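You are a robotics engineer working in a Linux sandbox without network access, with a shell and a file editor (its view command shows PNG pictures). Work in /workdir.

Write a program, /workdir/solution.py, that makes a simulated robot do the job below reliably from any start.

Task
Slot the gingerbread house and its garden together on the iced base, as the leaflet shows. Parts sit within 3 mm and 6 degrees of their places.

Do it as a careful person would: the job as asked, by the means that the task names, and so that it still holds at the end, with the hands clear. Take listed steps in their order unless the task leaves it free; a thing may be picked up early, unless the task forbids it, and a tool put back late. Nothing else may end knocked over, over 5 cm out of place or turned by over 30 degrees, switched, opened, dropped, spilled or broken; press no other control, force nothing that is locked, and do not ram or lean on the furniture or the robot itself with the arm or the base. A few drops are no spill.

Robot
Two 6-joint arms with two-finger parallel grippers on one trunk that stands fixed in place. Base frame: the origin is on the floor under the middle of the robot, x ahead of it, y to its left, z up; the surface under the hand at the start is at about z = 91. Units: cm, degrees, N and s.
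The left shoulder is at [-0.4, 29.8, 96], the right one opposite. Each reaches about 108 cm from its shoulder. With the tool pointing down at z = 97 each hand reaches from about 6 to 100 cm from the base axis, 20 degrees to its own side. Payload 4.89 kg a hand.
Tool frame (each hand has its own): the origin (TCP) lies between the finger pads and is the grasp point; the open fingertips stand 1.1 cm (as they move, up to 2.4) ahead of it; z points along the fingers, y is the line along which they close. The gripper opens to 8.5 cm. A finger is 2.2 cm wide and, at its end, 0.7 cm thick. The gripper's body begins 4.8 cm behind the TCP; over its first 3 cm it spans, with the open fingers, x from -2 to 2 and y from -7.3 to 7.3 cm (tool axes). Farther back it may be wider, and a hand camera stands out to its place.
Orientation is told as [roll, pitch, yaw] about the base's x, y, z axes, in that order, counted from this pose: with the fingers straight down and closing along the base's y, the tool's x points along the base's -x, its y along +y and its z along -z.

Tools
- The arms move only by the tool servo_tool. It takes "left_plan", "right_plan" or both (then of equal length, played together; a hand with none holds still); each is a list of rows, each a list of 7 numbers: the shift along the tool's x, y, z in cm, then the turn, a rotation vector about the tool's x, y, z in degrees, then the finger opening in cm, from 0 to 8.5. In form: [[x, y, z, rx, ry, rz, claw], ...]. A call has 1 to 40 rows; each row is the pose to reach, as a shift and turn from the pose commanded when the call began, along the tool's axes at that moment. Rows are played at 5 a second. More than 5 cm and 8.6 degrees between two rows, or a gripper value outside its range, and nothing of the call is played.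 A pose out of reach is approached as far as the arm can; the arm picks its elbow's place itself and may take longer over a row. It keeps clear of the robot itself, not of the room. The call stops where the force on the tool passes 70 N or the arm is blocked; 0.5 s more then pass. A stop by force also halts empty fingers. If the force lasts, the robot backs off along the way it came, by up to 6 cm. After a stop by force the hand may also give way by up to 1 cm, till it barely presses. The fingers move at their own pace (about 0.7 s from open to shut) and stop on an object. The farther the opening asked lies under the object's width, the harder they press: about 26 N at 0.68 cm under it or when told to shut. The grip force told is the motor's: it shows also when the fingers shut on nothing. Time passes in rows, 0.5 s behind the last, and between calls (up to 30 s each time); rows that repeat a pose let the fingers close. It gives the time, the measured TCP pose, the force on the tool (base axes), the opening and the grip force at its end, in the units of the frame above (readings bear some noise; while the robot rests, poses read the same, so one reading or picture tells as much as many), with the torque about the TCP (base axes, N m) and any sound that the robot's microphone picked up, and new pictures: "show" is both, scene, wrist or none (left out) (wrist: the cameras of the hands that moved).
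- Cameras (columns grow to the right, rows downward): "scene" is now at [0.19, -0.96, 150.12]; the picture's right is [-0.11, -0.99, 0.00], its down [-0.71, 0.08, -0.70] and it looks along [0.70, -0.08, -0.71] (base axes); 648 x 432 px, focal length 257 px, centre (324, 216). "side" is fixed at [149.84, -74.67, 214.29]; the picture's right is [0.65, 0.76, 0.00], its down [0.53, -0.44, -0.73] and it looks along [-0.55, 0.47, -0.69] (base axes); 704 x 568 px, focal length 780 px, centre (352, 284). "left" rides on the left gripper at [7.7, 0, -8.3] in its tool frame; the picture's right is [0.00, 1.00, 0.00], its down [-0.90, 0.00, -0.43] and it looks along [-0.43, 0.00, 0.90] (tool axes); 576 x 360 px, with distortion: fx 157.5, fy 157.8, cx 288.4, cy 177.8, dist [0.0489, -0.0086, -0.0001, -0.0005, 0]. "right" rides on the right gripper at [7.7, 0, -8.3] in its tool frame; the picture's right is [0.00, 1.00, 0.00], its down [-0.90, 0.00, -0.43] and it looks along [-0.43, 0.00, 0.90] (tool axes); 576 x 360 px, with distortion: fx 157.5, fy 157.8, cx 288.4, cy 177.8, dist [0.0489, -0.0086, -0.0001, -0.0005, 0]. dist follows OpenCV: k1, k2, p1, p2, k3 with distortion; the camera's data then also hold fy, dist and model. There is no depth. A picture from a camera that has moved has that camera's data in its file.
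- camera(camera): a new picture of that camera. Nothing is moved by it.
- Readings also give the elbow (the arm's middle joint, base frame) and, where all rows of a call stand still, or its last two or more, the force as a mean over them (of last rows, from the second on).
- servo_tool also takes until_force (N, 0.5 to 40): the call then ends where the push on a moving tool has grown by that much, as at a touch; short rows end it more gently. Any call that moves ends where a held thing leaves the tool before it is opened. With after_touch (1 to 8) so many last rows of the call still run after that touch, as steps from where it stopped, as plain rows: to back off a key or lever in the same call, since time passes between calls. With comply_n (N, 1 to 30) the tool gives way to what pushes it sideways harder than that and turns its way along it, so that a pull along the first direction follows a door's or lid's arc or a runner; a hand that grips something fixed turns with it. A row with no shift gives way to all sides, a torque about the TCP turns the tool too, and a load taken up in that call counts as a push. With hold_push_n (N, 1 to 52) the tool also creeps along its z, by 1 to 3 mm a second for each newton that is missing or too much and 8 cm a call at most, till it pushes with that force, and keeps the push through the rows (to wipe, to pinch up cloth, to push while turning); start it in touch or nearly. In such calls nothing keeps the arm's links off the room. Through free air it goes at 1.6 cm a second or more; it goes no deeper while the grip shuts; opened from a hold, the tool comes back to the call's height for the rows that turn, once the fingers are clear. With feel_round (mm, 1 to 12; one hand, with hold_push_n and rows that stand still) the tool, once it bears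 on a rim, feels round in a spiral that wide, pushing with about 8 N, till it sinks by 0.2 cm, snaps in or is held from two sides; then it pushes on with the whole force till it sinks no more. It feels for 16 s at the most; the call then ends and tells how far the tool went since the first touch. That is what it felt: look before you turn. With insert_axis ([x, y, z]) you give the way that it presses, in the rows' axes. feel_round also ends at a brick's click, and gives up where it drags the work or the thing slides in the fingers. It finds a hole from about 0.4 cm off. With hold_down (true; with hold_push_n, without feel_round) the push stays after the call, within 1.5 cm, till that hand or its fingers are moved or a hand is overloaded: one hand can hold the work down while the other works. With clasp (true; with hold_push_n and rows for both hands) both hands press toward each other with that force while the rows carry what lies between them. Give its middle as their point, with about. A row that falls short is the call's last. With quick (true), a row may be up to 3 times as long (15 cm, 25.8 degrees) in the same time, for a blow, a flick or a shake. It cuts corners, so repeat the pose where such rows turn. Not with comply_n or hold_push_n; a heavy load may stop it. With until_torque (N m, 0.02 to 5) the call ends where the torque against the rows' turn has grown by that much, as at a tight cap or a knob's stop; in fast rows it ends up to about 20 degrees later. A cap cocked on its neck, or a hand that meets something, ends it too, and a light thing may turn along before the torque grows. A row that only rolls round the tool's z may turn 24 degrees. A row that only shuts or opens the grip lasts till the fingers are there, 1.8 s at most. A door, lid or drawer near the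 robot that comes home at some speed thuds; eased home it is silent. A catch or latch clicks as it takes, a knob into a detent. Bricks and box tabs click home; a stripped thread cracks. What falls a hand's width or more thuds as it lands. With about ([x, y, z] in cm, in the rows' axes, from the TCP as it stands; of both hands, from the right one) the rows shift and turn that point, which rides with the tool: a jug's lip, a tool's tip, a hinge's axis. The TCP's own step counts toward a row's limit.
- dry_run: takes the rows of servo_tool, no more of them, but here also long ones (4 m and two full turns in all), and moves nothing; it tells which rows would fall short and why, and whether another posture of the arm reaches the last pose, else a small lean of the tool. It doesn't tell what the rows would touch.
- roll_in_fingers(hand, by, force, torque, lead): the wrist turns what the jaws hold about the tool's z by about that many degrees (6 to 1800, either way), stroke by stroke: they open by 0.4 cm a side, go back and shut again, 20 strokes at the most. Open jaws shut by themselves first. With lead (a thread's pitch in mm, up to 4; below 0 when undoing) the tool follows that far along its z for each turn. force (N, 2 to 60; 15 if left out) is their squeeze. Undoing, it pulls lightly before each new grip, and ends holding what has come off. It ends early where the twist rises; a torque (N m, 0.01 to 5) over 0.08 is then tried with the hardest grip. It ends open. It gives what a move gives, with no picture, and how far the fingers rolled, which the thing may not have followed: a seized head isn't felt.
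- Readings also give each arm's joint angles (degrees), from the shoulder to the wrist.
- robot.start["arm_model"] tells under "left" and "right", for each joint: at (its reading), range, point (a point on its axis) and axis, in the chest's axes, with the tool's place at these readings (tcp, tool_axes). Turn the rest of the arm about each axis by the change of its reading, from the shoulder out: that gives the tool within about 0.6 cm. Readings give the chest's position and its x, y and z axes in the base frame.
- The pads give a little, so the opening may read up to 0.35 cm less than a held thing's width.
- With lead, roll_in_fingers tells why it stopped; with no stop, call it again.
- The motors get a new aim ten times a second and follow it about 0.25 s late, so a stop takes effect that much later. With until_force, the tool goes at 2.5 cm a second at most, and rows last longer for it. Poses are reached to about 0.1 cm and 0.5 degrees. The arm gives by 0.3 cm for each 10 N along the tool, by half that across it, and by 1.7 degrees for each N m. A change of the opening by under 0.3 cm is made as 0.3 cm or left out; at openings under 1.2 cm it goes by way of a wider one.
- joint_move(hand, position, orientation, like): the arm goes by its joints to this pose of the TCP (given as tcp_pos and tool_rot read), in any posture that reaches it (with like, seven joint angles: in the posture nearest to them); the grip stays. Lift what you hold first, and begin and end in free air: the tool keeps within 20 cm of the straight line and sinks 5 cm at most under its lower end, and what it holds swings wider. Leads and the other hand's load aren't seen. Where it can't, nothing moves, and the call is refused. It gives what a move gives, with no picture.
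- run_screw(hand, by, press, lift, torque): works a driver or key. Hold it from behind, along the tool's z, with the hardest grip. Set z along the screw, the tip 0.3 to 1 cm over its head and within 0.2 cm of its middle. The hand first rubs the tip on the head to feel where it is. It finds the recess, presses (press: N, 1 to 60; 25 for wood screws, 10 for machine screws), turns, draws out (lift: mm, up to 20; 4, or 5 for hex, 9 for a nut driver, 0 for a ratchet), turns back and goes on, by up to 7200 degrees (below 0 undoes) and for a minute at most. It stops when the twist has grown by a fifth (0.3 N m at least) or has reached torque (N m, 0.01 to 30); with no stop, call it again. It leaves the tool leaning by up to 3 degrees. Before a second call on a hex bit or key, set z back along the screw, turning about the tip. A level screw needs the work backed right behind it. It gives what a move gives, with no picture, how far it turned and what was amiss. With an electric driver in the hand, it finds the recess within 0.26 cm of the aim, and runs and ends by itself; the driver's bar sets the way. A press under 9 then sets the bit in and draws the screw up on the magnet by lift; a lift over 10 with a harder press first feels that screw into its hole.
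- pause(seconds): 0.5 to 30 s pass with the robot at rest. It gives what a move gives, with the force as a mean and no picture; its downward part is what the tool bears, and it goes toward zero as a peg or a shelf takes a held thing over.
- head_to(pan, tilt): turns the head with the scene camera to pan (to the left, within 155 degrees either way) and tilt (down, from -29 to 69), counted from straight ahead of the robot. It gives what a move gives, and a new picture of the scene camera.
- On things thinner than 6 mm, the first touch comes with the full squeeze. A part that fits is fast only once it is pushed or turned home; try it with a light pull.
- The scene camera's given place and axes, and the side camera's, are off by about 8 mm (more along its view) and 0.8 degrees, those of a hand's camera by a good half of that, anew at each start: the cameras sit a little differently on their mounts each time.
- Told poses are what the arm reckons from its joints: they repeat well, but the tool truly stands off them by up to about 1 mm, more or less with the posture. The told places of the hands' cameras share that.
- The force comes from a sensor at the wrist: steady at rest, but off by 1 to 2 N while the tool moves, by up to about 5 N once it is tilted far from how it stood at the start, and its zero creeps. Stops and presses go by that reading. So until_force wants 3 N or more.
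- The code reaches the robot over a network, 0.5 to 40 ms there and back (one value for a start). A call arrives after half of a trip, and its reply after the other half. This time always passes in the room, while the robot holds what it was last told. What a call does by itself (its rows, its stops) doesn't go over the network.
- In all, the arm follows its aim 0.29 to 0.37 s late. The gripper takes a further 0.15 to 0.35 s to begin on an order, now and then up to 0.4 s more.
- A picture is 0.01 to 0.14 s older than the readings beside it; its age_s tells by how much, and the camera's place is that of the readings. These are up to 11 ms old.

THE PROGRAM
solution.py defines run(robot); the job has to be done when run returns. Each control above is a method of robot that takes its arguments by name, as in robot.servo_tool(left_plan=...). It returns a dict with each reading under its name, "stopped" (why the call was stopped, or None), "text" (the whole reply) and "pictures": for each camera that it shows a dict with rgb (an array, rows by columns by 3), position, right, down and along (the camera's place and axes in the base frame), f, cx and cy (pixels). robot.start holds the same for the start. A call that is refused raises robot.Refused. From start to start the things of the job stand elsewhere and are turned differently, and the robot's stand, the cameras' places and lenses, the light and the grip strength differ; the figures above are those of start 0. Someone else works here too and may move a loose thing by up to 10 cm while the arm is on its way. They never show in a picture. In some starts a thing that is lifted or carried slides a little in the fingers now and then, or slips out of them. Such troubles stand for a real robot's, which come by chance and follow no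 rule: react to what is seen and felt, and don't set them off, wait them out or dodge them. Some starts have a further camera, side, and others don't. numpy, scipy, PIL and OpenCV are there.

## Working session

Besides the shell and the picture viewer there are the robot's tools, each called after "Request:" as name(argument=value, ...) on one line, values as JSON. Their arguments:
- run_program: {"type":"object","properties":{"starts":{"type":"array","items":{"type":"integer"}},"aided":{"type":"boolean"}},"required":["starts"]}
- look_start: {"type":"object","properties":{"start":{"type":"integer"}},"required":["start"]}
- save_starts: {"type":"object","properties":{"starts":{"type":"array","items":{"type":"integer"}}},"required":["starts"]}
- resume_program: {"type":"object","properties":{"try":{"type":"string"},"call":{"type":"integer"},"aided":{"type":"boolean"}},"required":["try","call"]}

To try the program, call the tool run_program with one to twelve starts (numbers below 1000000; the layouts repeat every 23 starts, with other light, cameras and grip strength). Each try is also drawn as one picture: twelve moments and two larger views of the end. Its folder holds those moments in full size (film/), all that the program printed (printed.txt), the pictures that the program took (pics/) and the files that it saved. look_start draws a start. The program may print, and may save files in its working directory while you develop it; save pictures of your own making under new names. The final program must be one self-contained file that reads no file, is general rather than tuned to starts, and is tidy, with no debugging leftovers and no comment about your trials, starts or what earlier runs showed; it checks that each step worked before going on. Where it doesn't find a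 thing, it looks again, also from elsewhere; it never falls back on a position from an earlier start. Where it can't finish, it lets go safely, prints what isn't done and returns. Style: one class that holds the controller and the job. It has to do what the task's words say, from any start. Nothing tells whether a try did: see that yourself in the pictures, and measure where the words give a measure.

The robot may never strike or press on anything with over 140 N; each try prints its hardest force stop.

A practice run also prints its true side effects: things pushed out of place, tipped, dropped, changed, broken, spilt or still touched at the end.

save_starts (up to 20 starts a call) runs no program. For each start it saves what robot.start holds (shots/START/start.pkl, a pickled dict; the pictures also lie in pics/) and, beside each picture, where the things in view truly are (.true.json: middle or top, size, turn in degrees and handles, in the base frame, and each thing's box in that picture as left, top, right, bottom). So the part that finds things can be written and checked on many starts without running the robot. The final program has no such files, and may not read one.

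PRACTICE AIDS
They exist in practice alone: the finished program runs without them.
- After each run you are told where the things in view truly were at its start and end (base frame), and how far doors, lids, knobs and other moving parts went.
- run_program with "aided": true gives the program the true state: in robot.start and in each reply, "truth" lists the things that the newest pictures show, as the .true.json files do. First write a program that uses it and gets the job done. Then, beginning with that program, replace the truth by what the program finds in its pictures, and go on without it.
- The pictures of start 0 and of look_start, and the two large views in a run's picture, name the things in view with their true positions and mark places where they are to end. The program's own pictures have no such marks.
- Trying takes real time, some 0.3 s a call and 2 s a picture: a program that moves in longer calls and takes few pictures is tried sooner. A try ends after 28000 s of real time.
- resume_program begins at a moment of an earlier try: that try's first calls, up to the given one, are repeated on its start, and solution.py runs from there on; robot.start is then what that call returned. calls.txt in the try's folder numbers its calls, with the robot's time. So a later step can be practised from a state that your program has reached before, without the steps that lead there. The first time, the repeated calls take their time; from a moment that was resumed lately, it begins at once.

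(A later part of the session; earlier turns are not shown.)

```bash
cd /workdir && sed -n 285,490p src/b2_job.py
```

```text
        if self.parent[name] is None and ("lollipop" not in name or len(tried) > 1):
            holds += self.makeshift_holds(name)
        for hand, (cost, hold) in product(hands, holds):
            grasp = Grasp(hand, *hold)
            tools = self.pick_poses(self.pose_of(name), grasp.hold)
            cost += self.effort(hand, tools) + 1.5 * tried.count(hand)
            if np.isfinite(cost) and self.has_room(grasp, name, tools[:1]):
                choices.append((cost, grasp))
        return cheapest_first(choices)

    def choose(self, name, hands, tried=()):
        """Grasps to take the part with: first those that also bring it to its place."""
        grasps = self.grasps(name, hands, tried)
        direct = [(cost + more, grasp, seat) for cost, grasp in grasps if not grasp.makeshift
                  for more, seat in self.seats_for(grasp.hand, name, grasp.hold)]
        direct = (grasp for _, grasp, seat in cheapest_first(direct)
                  if self.has_room(grasp, name, self.place_poses(name, grasp.hold, seat)))
        others = [grasp for _, grasp in grasps if self.parent[name] not in ("board", "base")]
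        for grasp in chain(islice(direct, 40), others):
            tools = self.pick_poses(self.pose_of(name), grasp.hold)
            if self.has_room(grasp, name, tools[:2] if self.parent[name] in SIDES else tools):
                yield grasp

    def strokes(self, name):
        """Ways to draw a part out of a tight spot, each with the count of grasps that it opens up."""
        was = self.pose_of(name)
        points = carry(was, np.vstack([p.points for p in self.pieces_of(name)])) + 0.3 * UP
        things = [thing for thing in self.local if thing != name and self.pieces_of(thing)]

        def room(shift):
            return min(distance_to(self.pieces_of(thing), carry(inv(self.pose_of(thing)), points + shift),
                                   np.zeros(len(points)), 0.1) for thing in things)

        found = []
        for stroke in (slanted(azimuth, 0, STROKE) for azimuth in range(0, 360, 30)):
            if min(room(share * stroke) for share in (0.2, 0.4, 0.7, 1)) > room(0) - 0.1:
                count = 0
                for self.local[name] in (pose(0.5 * stroke) @ was, pose(1.3 * stroke) @ was):
                    count += len(self.grasps(name, SIDES, ()))
                found.append((count, stroke))
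        self.put(name, was)
        return [(count, stroke) for count, stroke in found if count]

    def drags(self, name):
        """Ways to drag a part by a finger tip on its top, the best first: hand, tool pose and stroke."""
        top = carry(self.pose_of(name), self.pieces_of(name)[0].centre)
        top[2] = self.top_at([top])[0]
        choices = []
        for (count, stroke), hand, turn, lean in product(self.strokes(name), SIDES, range(0, 360, 45),
                                                         (0, 15, -15, 30, -30)):
            tool = (from_axes(top - stroke / 4, -UP, np.cross(UP, stroke)) @ pose(turn=(0, 0, turn))
                    @ pose(turn=(lean, 0, 0)) @ pose((0, -0.7 * np.sign(lean), -finger_tip(0))))
            tools = [tool, pose(stroke) @ tool, pose(LIFT * UP) @ tool, pose(stroke + LIFT * UP) @ tool]
            cost = self.effort(hand, tools) + abs(lean) / 15 + turn % 180 / 45 - np.log(count)
            if np.isfinite(cost):
                choices.append((cost, hand, tools))
        return ((hand, tools) for _, hand, tools in cheapest_first(choices)
                if self.has_room(Grasp(hand, SAME, 0, 0, True), name, tools))

    def bare_spots(self, hand, radius):
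        """The middles of level patches of the table or the board with nothing on them."""
        disc = np.array([slanted(turn, 0, r) for turn in range(0, 360, 20) for r in (radius / 2, radius)])
        for x, y in product(range(TABLE_FRONT + radius, 78, 3), range(-45, 60, 3)):
            floor = self.top_at(disc + (x, y, 0), *self.riders(hand))
            if np.ptp(floor) < 0.1 and floor[0] < BOARD_TOP + 0.3:
                yield np.array([x, y, floor[0]])

    def handy_places(self, grasp, name):
        """Poses on bare spots where the hand can lay its part, the handiest first."""
        tilt = 80 if "lollipop" in name else 90 if grasp.makeshift else 0
        corners = carry(self.local[name], np.vstack([p.corners for p in self.pieces_of(name)]))
        attitudes = []
        for lean in range(-60, 61):
            tool = pose(turn=(0, lean, 0)) @ FINGERS_DOWN
            tool = pose(-carry(tool, corners)[:, 2].min() * UP) @ tool
            touches = carry(tool, gripper_points(grasp.opening)[:, :3])[:, 2].min() < 0.1
            miss = abs(angle((tool @ self.local[name])[:3, 2], UP) - tilt)
            attitudes.append((miss + abs(lean) / 50 + 90 * touches, tool))
        attitude, choices = cheapest_first(attitudes)[0][1], []
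        for spot, yaw in product(self.bare_spots(grasp.hand, 10 if "roof" in name else 8), range(0, 360, 30)):
            tool = pose(spot, (0, 0, yaw)) @ attitude
            place = tool @ self.local[name]
            cost = (self.effort(grasp.hand, [tool]) + norm(spot - self.middle_of("base")) / 15
                    + angle(place[:3, 2], shoulder_of(grasp.hand) - spot) / 60)
            if np.isfinite(cost):
                choices.append((cost, place))
        return [place for _, place in cheapest_first(choices)[:60]]

    # ------------------------------------------------------------ picking and placing

    def grip(self, grasp):
        """Closes the fingers on a part, no harder than it takes; tells whether they hold it."""
        for squeeze in SQUEEZES:
            self.set_fingers(grasp.hand, grasp.opening)
            self.set_fingers(grasp.hand, max(grasp.width - squeeze, 0))
            if self.grips[grasp.hand] > LIGHT_GRIP:
                break
        return self.is_holding(grasp)

    def is_holding(self, grasp):
        return (self.grips[grasp.hand] > 1
                and abs(self.gaps[grasp.hand] - grasp.width) < 0.27 + 0.04 * grasp.width)

    def carry_to(self, grasp, goal):
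        return self.is_holding(grasp) and self.travel(grasp.hand, goal)

    def draw_back(self, grasp):
        self.set_fingers(grasp.hand, grasp.opening)
        self.shift(grasp.hand, -APPROACH * self.tools[grasp.hand][:3, 2])

    def let_go(self, grasp, name, parent=None):
        """Opens the fingers and draws them back. A part that has slipped out lies somewhere below."""
        if self.is_holding(grasp):
            self.put(name, self.pose_of(name), parent)
        else:
            self.lose(name, self.middle_of(name))
        self.draw_back(grasp)

    def reach_for(self, name, grasps):
        """Makes a hand stand ready for the first of the grasps that it gets to, and gives that."""
        for grasp in islice(grasps, 20):
            self.set_fingers(grasp.hand, grasp.opening)
            if self.travel(grasp.hand, self.pick_poses(self.pose_of(name), grasp.hold)[1]):
                return grasp
        return None

    def take(self, grasp, name):
        """Grips the part with the hand that stands ready at it; tells whether it holds it."""
        hand = grasp.hand
        view, before = self.snap(hand), self.local[name]
        self.fit({name: spread(0.05, 0.2)}, [view], 2)
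        if self.match([name], [view]) < 0.25:
            self.local[name] = before
            return False
        ready = self.tools[hand]
        if not self.glide(hand, self.pose_of(name) @ grasp.hold, 0.15, TOUCH):
            self.glide(hand, ready)
            return False
        if not self.grip(grasp):
            self.draw_back(grasp)
            return False
        self.put(name, self.tools[hand] @ inv(grasp.hold), hand)
        return True

    def hold_out(self, grasp, name):
        """Holds a part where the other hand can take it in the usual way; tells whether it does."""
        giver, taker = grasp.hand, other(grasp.hand)
        fingers = gripper_points(self.openings[taker])
        holds = [(cost + abs(angle((self.local[name] @ hold)[:3, 2], UP) - 100) / 10, self.local[name] @ hold)
                 for cost, hold in self.holds(name)]
        holds = [hold for _, hold in cheapest_first(holds) if
                 distance_to(gripper(grasp.opening), carry(hold, fingers[:, :3]), fingers[:, 3], 1) > 0.4]
        choices = []
        for spot, yaw, share, hold in product(MEETING_POINTS, range(0, 360, 30), (0.35, 0.5, 0.65), holds[:4]):
            giving = pose(spot, (0, 0, yaw)) @ turn_onto(UP * (1 - share) + hold[:3, 2] * share + 0.01 * X, -UP)
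            taking = self.pick_poses(giving, hold)[:2]
            cost = self.effort(giver, self.pick_poses(giving, SAME)[:2]) + self.effort(taker, taking)
            if np.isfinite(cost):
                choices.append((cost + spot[2] / 4, giving, taking))
        for _, giving, taking in cheapest_first(choices):
            posture = joints_for(giver, giving)
            if (all(self.clearance(taker, joints_for(taker, tool), self.openings[taker], 1, [name],
                                   other_joints=posture) > 0.3 for tool in taking)
                    and self.clearance(giver, posture, grasp.opening, 4, load=self.load_of(giver)) > 3
                    and self.carry_to(grasp, giving)):
                return True
        return False

    def hand_over(self, grasp, name):
        """Has the other hand take a held part in the usual way; gives the grasp that then has it."""
        taker = other(grasp.hand)
        self.make_way_for(grasp.hand)
        self.set_fingers(taker, HANDLING[kind_of(name)].opening)
        for turn in (0, 40, 80) if self.hold_out(grasp, name) else ():
            views = [view for azimuth in (0, 120, 240) for view in self.look(
                taker, self.middle_of(name), [slanted(azimuth + turn, 45, 22)], clear_to=6)]
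            if not self.is_holding(grasp):
                break
            self.tumble(name, views + [self.snap(grasp.hand)], spread(0.7, 25))
            taken = self.reach_for(name, self.choose(name, [taker]))
            if taken and self.take(taken, name):
                self.draw_back(grasp)
                return taken
        return grasp

    def drag(self, name):
        """Draws a loose part a little way with a finger tip; gives the hand that did, if one did."""
        for hand, (start, end, above, _) in islice(self.drags(name), 20):
            self.set_fingers(hand, 0)
            if self.travel(hand, above):
                if self.glide(hand, pose(0.6 * UP) @ start, 0.15, TOUCH):
                    self.shift(hand, -UP, 0.05, TOUCH)
                    self.shift(hand, (end - start)[:3, 3], 0.1, 2 * TOUCH)
                self.shift(hand, LIFT * UP)
                return hand
        return None

    def slide_home(self, grasp, name):
        """Moves a gripped part along the ridge without lifting it."""
        self.shift(grasp.hand, -self.drift(name) * self.pose_of("base")[:3, 1], 0.05)
        self.let_go(grasp, name, "base")

    def show(self, grasp, spot):
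        """Holds a part over a spot, in view of the other hand; gives tool poses that turn it round."""
        hand, watcher = grasp.hand, other(grasp.hand)
        postures = [np.r_[joints_for(hand, spot)[:5], roll] for roll in range(-150, 151, 60)]
```

View /workdir/runs/036_start3/film.png

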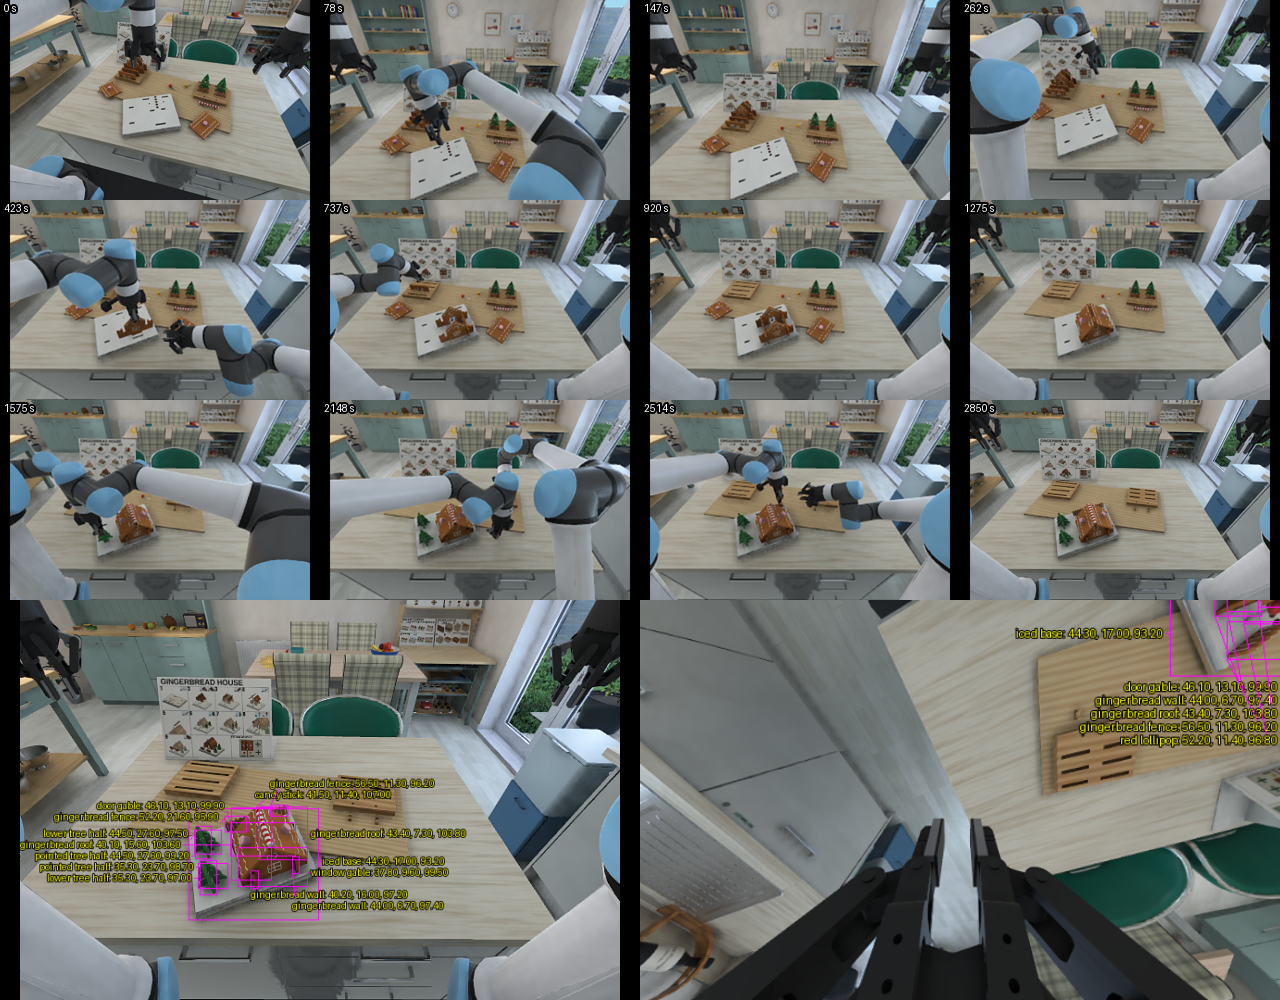

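```bash
cd /workdir && ./lg 036_start11 95 160 | cut -c1-140 | head -70
```

```text
99 find_stick#29 yellow lollipop 1.34 [0.31 0.72 0.3 ] mid [68.81 -38.32 94.25] yaw -0.0 tilt 5.1 
99 recognise#30 yellow lollipop True mid [68.81 -38.32 94.25] yaw -0.0 tilt 5.1 [1.0, 0.81, 0.92] 
107 recognise#31 window gable True off rack [0.03 0.03 0.02 0.1 0. -0.06] [0.9, 0.5, 0.59] 
113 set_fingers left ask 0.60 gap 0.72 grip 23.2 
113 take window gable left True gap 0.72 grip 23.2 lean 0 joints [-1. 38. 54. 92. 90. 88.] F [0.01 -0.1 -0.16] 
114 travel left FAILED to [39.12 0.21 108.8 ] 
114 travel left FAILED to [39.12 0.21 108.8 ] 
114 place window gable False lean 0 joints [-1. 38. 49. 87. 90. 88.] 
118 lower window gable height 0.06 F [0.14 0.08 -0.71] grip 23.8 
120 let_go window gable board off rack [-0.02 -0.08 0.14 -0.27 -0.16 -0.05] 
120 set_down window gable off rack [-0.02 -0.08 0.14 -0.27 -0.16 -0.05] 
126 recognise#32 window gable True off rack [0.01 -0.08 0. -0.12 -0.12 -0.02] [0.77, 0.61, 0.57] 
131 set_fingers left ask 0.60 gap 0.72 grip 5.7 
131 take window gable left True gap 0.72 grip 5.7 lean 0 joints [-1. 38. 54. 91. 90. 88.] F [-0.01 0.02 0.17] 
132 travel left FAILED to [39.12 0.21 108.8 ] 
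132 travel left FAILED to [39.12 0.21 108.8 ] 
132 place window gable False lean 0 joints [-1. 38. 49. 86. 90. 88.] 
136 lower window gable height 0.04 F [-0.13 0.1 -0.98] grip 5.5 
138 let_go window gable board off rack [0.03 -0.02 0.08 -0.07 -0.06 -0.15] 
138 set_down window gable off rack [0.03 -0.02 0.08 -0.07 -0.06 -0.15] 
144 recognise#33 window gable True off rack [-0.03 -0.01 -0.01 0.04 -0.09 0.03] [0.74, 0.6, 0.59] 
149 set_fingers left ask 0.60 gap 0.72 grip 24.6 
149 take window gable left True gap 0.72 grip 24.6 lean 0 joints [-1. 38. 54. 91. 90. 88.] F [-0.16 0.07 -0.16] 
158 measure_held#35 window gable True slip [0.2 -0.01 -0.04 0.07 -0.39 -0.01] [0.78, 0.79, 0.83] 
```

```bash
cd /workdir && wc src/*.py && sed -n 1,330p src/b_job.py
```

```text
   449   3006  21532 src/a_model.py
   774   4694  41208 src/b2_job.py
   693   4326  36861 src/b_job.py
     4      3     56 src/c_run.py
    93    882   6701 src/z_debug.py
    21    155   1158 src/z_drop.py
     4     31    211 src/z_only.py
  2038  13097 107727 total


# ---------------------------------------------------------------- the job

# Where each part stands in its rack, in the frame of the board that carries both racks.
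RACKED = {
    "wall 1": (0, -9, 0.3), "wall 2": (0, -4.5, 0.3),
    "door gable": (0, 0, 1.5), "window gable": (0, 4.5, 1.5),
    "fence 1": (50, -3.2, 1.5), "fence 2": (60, -3.2, 1.5),
    "lower tree half 1": (50, 1, 1.5), "lower tree half 2": (60, 1, 1.5),
    "pointed tree half 1": (50, 5.2, 0.3), "pointed tree half 2": (60, 5.2, 0.3),
    "candy stick": (55, -12.4, 1.4)}
LOOSE = ("roof 1", "roof 2", "red lollipop", "yellow lollipop")

# The leaflet's steps in their order: where each part ends, in the frame of the base.
CROSSWISE = (0, 0, 90)
HOLE_DEPTH = 1.2
PLACES = {
    "window gable": pose((-4.5, 8.5, 0)), "door gable": pose((-4.5, -0.5, 0)),
    "wall 1": pose((-9.5, 4, 0), CROSSWISE), "wall 2": pose((0.5, 4, 0), CROSSWISE),
    "roof 1": pose((-8.22, 4, 8.75), (0, -45, 0)),
    "roof 2": pose((-0.78, 4, 8.75), (0, 45, 0)) @ HALF_TURN,
    "candy stick": pose((-4.5, 4, 12.75), CROSSWISE),
    "lower tree half 1": pose((9.5, 5.5, 0)), "lower tree half 2": pose((9.5, -4.5, 0)),
    "pointed tree half 1": pose((9.5, 5.5, 0), CROSSWISE),
    "pointed tree half 2": pose((9.5, -4.5, 0), CROSSWISE),
    "red lollipop": pose((-8.5, -5.5, STICK - HOLE_DEPTH)),
    "yellow lollipop": pose((-0.5, -5.5, STICK - HOLE_DEPTH)),
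    "fence 1": pose((-10.1, -9.2, 0)), "fence 2": pose((1.1, -9.2, 0))}

# The plates that a part slots onto, and the height at which its slots catch them.
SUPPORTS = {"wall 1": ("door gable", "window gable"), "wall 2": ("door gable", "window gable"),
            "pointed tree half 1": ("lower tree half 1",),
            "pointed tree half 2": ("lower tree half 2",)}
CATCH = {"wall": 3.0, "pointed tree half": 3.8}
UNCOVERED = ("candy stick", "pointed tree half", "red lollipop", "yellow lollipop", "fence")
ON_RIDGE = ("roof", "candy stick")  # nothing but friction keeps these from moving along it

# pinch: the height at which the fingers take the part, foot: that of its lowest end,
# entry: how far over its place it first may touch, width: what lies between the pads,
# opening: that of the fingers as they come and go.
Handling = namedtuple("Handling", "pinch foot entry width opening")
HANDLING = {
    "window gable": Handling(9.3, -1.2, 1.2, 0.8, 2.0),
    "door gable": Handling(9.3, -1.2, 1.2, 0.8, 2.0),
    "wall": Handling(4.7, 0, 7.4, 0.8, 2.0),
    "roof": Handling(1.6, 0, 0.9, 2.05, 3.6),
    "candy stick": Handling(0.68, 0, 0.6, 1.2, 2.4),
    "lower tree half": Handling(6.5, -1.2, 1.2, 0.8, 2.0),
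    "pointed tree half": Handling(8.72, 0, 7.5, 0.8, 1.8),
    "red lollipop": Handling(0, -STICK, HOLE_DEPTH, 2.15, 3.6),
    "yellow lollipop": Handling(0, -STICK, HOLE_DEPTH, 2.15, 3.6),
    "fence": Handling(2.0, -1.2, 1.2, 0.8, 1.8)}


def by_faces(*spots):
    """Holds on a plate's faces at these x and z, the fingers pointing so far from its z axis."""
    return [((x, 0, z), pose(turn=(0, -turn, 0))[:3, 2], Y, 0.8, 2) for x, z, turn in spots]


# Other ways to take a part, the best first, for when it lies so that the usual one is barred. Each gives
# where the finger tips end, the way that they point, the line along which they close, the width between
# them and their opening.
GABLE_HOLDS = [((6.75, 0.15, 4.25), Y, X, 2.55, 2.8),
               *by_faces((3.2, 6.6, 135), (6.2, 2.3, 90), (5.9, 1.4, 45), (3, 1, 0))]
TREE_HOLDS = [((0, 0.2, 3.9), Y, X, 5.2, 6.4), ((0, 0.2, 1.3), Y, X, 6.4, 7.4), ((0, 0.2, 6.3), Y, X, 3.7, 4.8),
              *by_faces((0.9, 2.2, 90), (1.1, 2.3, 45), (0.7, 3.9, 120), (0, 1.5, 0))]
STICK_HOLDS = [(0.3 * way - 2.7 * UP, way, np.cross(way, UP), 0.65, 1.4)
               for way in (pose(turn=(0, 0, turn))[:3, 0] for turn in range(0, 91, 15))]
MAKESHIFTS = {
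    "window gable": GABLE_HOLDS, "door gable": [((4.75, 0.2, 2.6), Y, X, 6.5, 7.6), *GABLE_HOLDS],
    "wall": [*[((x, 0.2, 3), Y, UP, 6, 7) for x in (3.4, 5.7, 1.7, 0)], ((5.68, 0.15, 1.3), Y, X, 1.45, 1.7),
             *by_faces((4.8, 4.4, 90), (2.7, 1.4, 0), (0, 1.4, 0), (2.7, 1.8, 40), (3.3, 4.5, 170))],
    "fence": [((0, 0.2, 1.4), Y, X, 6, 7), ((0.6, 0.2, 1.05), Y, UP, 4.5, 5.5),
              *by_faces((1.7, 1.2, 90), (1.4, 0.9, 45), (0, 0.3, 0))],
    "roof": [((-3.3, 0, 0), X, UP, 0.8, 2), ((0, -4.9, 0), Y, UP, 0.8, 2)], "candy stick": [],
    "lower tree half": TREE_HOLDS, "pointed tree half": TREE_HOLDS,
    "red lollipop": STICK_HOLDS, "yellow lollipop": STICK_HOLDS}

# hold: the tool's pose in the part's frame.
Grasp = namedtuple("Grasp", "hand hold width opening makeshift")

TABLE_FRONT, TABLE_MIDDLE, TABLE_REACH = 30, (62, 3), (36, 62)
MEETING_POINTS = list(product((45, 57, 69), (-24, -12, 0, 12, 24), (108, 116)))
SKY = directions_all_round(160)[88:]
WAYS_OUT = [(0, 4), (0, 8), (9, 0), (0, 13), (8, 8), (0, 19), (20, 0), (0, 26), (16, 14)]
DETOURS = np.array([(15, 0, 0, 0, 0, 0), (0, 15, 0, 15, 0, 0), (0, 0, 15, 15, 0, 0)])
JOINT_WEIGHTS = np.array([1, 1, 0.7, 0.4, 0.4, 0.2])
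AT_REST = (-23, 0, 62, 62, 90, 0)
FULL_GAP = 8.5
APPROACH, LIFT, HOVER, STROKE = 4.5, 3.2, 3.0, 3.4
TOUCH, SEATED = 3.5, 0.35
ATTEMPTS = 8
SQUEEZES, LIGHT_GRIP = (0.2, 0.26, 0.33, 0.4, 0.5), 3.5  # gingerbread keeps a dent from about 7 N on

# Where to try again, along a part and across it, when it has met a rim.
TRIES = np.array([[(0, 0), (0, 1), (0, -1), (1, 0), (-1, 0)],
                  [(0, 0), (0, 2), (0, -2), (2, 0), (-2, 0)],
                  [(0, 0), (1, 1), (-1, -1), (1, -1), (-1, 1)]])


def kind_of(name):
    return name.rstrip(" 12")


def is_plate(name):
    return HANDLING[kind_of(name)].width < 1


def is_support(name):
    return any(name in supports for supports in SUPPORTS.values())


def tries(name):
    """Where to aim a part, beside its place: rounds of tries."""
    if kind_of(name) in CATCH:
        return TRIES[..., ::-1] * (0.15, 0.1)
    if "roof" in name:
        return TRIES * (0.1, 0.05) + (0.12, 0)  # it slides down to the gables' lips by itself
    return TRIES * (0.11 if "lollipop" in name else (0.14 if is_plate(name) else 0.06, 0.055))


def spread(shift, turn):
    """How far a pose may be off: along its axes, and about them."""
    return np.r_[np.broadcast_to(shift, 3), np.broadcast_to(turn, 3)].astype(float)


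IN_SLOT = spread((0.04, 0.05, 0.04), (1.5, 0.2, 0.5))


def yaw_of(matrix):
    return np.degrees(np.arctan2(matrix[1, 0], matrix[0, 0]))


def slanted(azimuth, elevation, distance):
    return carry(pose(turn=(0, 0, azimuth)) @ pose(turn=(0, -elevation, 0)), (distance, 0, 0))


def cheapest_first(choices):
    """Sorts tuples by the cost that each begins with."""
    return sorted(choices, key=lambda choice: choice[0])


def strain(joints):
    """A cost for postures near the arm's limits."""
    if joints is None:
        return np.inf
    return (max(35 - joints[2], 0) / 8 + max(-15 - joints[0], 0) / 10
            + ((joints[4] - 90) / 50) ** 2 + (joints[5] / 150) ** 6)


class GingerbreadBuilder:
    """Keeps a model of the table, moves the arms through it and builds the house."""

    def __init__(self, robot):
        self.robot = robot
        self.tools, self.gaps, self.grips, self.forces = {}, {}, {}, {}
        self.openings = dict.fromkeys(SIDES, FULL_GAP)
        self.parent, self.local, self.tints = {}, {}, {}
        self.unsure, self.finishing = set(), False
        self.read(robot.start)
        self.put("table", pose((0, 0, TABLE_TOP)))
        self.put("mast", SAME)
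        for hand in SIDES:
            self.put(hand + " camera", self.told_pose(robot.start["pictures"][hand]), hand)

    # ------------------------------------------------------------ the model of the table

    def put(self, name, world_pose, parent=None):
        """Notes where a thing is; from now on it rides with its parent."""
        self.local[name] = inv(self.pose_of(parent)) @ world_pose
        self.parent[name] = parent

    def lose(self, name, near):
        """Notes that a part is loose, on whatever there is about a point."""
        middle = np.r_[near[:2], self.top_at([near], name) + 1.5]
        self.put(name, pose(middle - self.middle_of(name)) @ self.pose_of(name))
        self.unsure.add(name)

    def forget(self, name):
        self.local.pop(name, None)
        self.parent.pop(name, None)

    def pose_of(self, name, view=None):
        """A thing's pose in the robot's base frame, now or when a view was taken."""
        if name is None:
            return SAME
        if name in SIDES:
            return (view or self).tools[name]
        return self.pose_of(self.parent[name], view) @ self.local[name]

    def middle_of(self, name):
        return carry(self.pose_of(name), np.mean(bounds_of(self.pieces_of(name)), axis=0))

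    def pieces_of(self, name, view=None):
        if name in SIDES:
            return gripper(round((view or self).gaps[name], 1))
        if "roof" in name and self.parent[name] in SIDES:
            return gripped_roof(round(yaw_of(inv(self.local[name])) / 5) * 5,
                                round(self.grips[self.parent[name]]))
        return SHAPES.get(kind_of(name), [])

    def riders(self, name):
        return [n for n, parent in self.parent.items() if parent == name and self.pieces_of(n)]

    def load_of(self, hand):
        """Points all over what a hand holds, in its tool frame."""
        return [carry(self.local[name], p.points[::2])
                for name in self.riders(hand) for p in self.pieces_of(name)]

    def top_at(self, points, *without):
        """The heights of whatever is uppermost at these places on the table, the hands aside."""
        origins = np.array(points) * (1, 1, 0) + 112 * UP
        runs, _ = self.cast(origins, np.tile(-UP, (len(origins), 1)), without=(*SIDES, *without))
        return np.maximum(112 - runs, TABLE_TOP)

    def clearance(self, hand, joints, gap, limit, ignore=(), load=(), other_joints=None):
        """How near the arm, and the points of a load (tool frame), come to anything else."""
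        tool, arm = arm_at(hand, joints)
        other_tool, other_arm = arm_at(
            other(hand), self.joints[other(hand)] if other_joints is None else other_joints)
        balls = np.vstack([gripper_points(round(gap, 1)), *[np.c_[p, np.zeros(len(p))] for p in load]])
        points = np.vstack([carry(tool, balls[:, :3]), arm[:, :3]])
        radii = np.r_[balls[:, 3], arm[:, 3]]
        for name in [*self.local, other(hand)]:
            if name not in ignore and self.parent.get(name) != hand and self.pieces_of(name):
                at = other_tool if name in SIDES else self.pose_of(name)
                limit = distance_to(self.pieces_of(name), carry(inv(at), points), radii, limit)
        return min(limit, (cdist(points, other_arm[:, :3]).min(1) - radii).min() - ARM_RADIUS - 2)

    # ------------------------------------------------------------ moving

    def read(self, reply):
        self.joints = {hand: np.delete(reply[hand + "_joint angles"], 2) for hand in SIDES}
        for hand in SIDES:
            turn = Rotation.from_euler("xyz", reply[hand + "_tool_rot"], degrees=True)
            self.tools[hand] = pose(reply[hand + "_tcp_pos"],
                                    turn.as_rotvec(degrees=True)) @ FINGERS_DOWN
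            self.gaps[hand], self.grips[hand] = reply[hand + "_finger_gap"], reply[hand + "_grip_force"]
            self.forces[hand] = np.array(reply.get(hand + "_mean force")
                                         or reply[hand + "_contact_force"])

    def play(self, hand, rows, **options):
        """Plays rows of six numbers with the opening that the hand is to have."""
        plan = [[*map(float, row), float(self.openings[hand])] for row in rows]
        try:
            reply = self.robot.servo_tool(**{hand + "_plan": plan}, **options)
        except self.robot.Refused as refusal:
            return {"stopped": str(refusal)}
        self.read(reply)
        return reply

    def set_fingers(self, hand, opening):
        if opening != self.openings[hand]:
            self.openings[hand] = opening
            self.play(hand, np.zeros((6, 6)))

    def glide(self, hand, goal, pace=0.4, touch=None):
        """Moves the tool straight to the goal, so far a row; tells whether nothing stopped it."""
        for _ in range(6):
            move = numbers_of(inv(self.tools[hand]) @ goal)
            count = int(max(norm(move[:3]) / pace, norm(move[3:]) / 3)) + 1
            rows = [np.round(move * k / count / STEPS) * STEPS for k in range(1, min(count, 38) + 1)]
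            if self.play(hand, rows + rows[-1:] * 2, **({"until_force": touch} if touch else {}))["stopped"]:
                return False
            if count <= 38:
                return True
        return False

    def shift(self, hand, by, pace=0.4, touch=None):
        return self.glide(hand, pose(by) @ self.tools[hand], pace, touch)

    @staticmethod
    def leg(hand, start, end):
        """Joint angles from start to end, one set for each row, setting off and ending gently."""
        tools = [arm_at(hand, joints)[0] for joints in np.linspace(start, end, 9)]
        steps = np.array([numbers_of(inv(a) @ b) for a, b in zip(tools, tools[1:])])
        rows = 8 * max(norm(steps[:, :3], axis=1).max() / 4.2, norm(steps[:, 3:], axis=1).max() / 7.4,
                       np.abs(end - start).max() / 8 / 9)
        count = int(rows * np.pi / 2) + 2
        return [start + (end - start) * (1 - np.cos(np.pi * k / count)) / 2
                for k in range(1, count + 1)]

    @staticmethod
    def withdrawn(hand, tool, back, rise):
        """Joint angles for the tool so far back and higher; if need be drawn in, or else leaning."""
        inward = unit((shoulder_of(hand) - tool[:3, 3]) * (1, 1, 0))
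        tool = pose(rise * UP) @ tool @ pose((0, 0, -back))
        axis = np.cross(UP, inward) @ tool[:3, :3]
        for tools in ((pose(way * inward) @ tool for way in range(0, back + rise + 1, 2)),
                      (tool @ pose(turn=lean * axis) for lean in range(0, 31, 5))):
            postures = (joints_for(hand, tool) for tool in tools)
            yield from islice((joints for joints in postures if joints is not None), 1)

    def route(self, hand, goal):
        """Rows of joint angles that lead to the goal clear of everything, or None."""
        start, first, last = self.tools[hand], self.joints[hand], joints_for(hand, goal)
        if last is None:
            return None
        load = self.load_of(hand)
        gap = self.gaps[hand] if load else self.openings[hand]
        ends = [(tool[:3, 3], self.clearance(hand, joints, gap, 1.5, load=load))
                for tool, joints in ((start, first), (goal, last))]
        stops = [joints for tool in (start, goal) for way in WAYS_OUT
                 for joints in self.withdrawn(hand, tool, *way)]
        stops = np.array([first, last, *np.unique(stops, axis=0)])
        chance = np.random.default_rng(0)
        detours = [chance.choice(stops, (40, 2)).mean(1) + chance.normal(size=(40, 3)) @ DETOURS,
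                   chance.choice(stops, 30) + chance.normal(size=(30, 3)) @ DETOURS / 3]
        stops = np.vstack([stops, np.clip(np.vstack(detours), *JOINT_RANGE.T)])
        lengths = cdist(stops * JOINT_WEIGHTS, stops * JOINT_WEIGHTS) + 8

        def is_clear(joints):
            tcp = arm_at(hand, joints)[0][:3, 3]
            needs = [(norm(tcp - at), room - 0.1) for at, room in ends]
            need = min(2.5, *(max(room, min(room, 0) + 0.12 * way) for way, room in needs))
            return self.clearance(hand, joints, gap, need, load=load) >= need

        @lru_cache(maxsize=None)
        def is_open(a, b):
            way = norm(arm_at(hand, stops[a])[0][:3, 3] - arm_at(hand, stops[b])[0][:3, 3])
            count = int(max(way / 1.5, np.abs(stops[a] - stops[b]).max() / 6)) + 2
            return all(map(is_clear, chance.permutation(np.linspace(stops[a], stops[b], count + 1))))

        for attempt in range(250):
            if attempt == 1:
                lengths[:, [not is_clear(joints) for joints in stops]] = np.inf
            before = dijkstra(lengths, indices=0, return_predecessors=True)[1]
            path = [1]
            while path[0] > 0:
```

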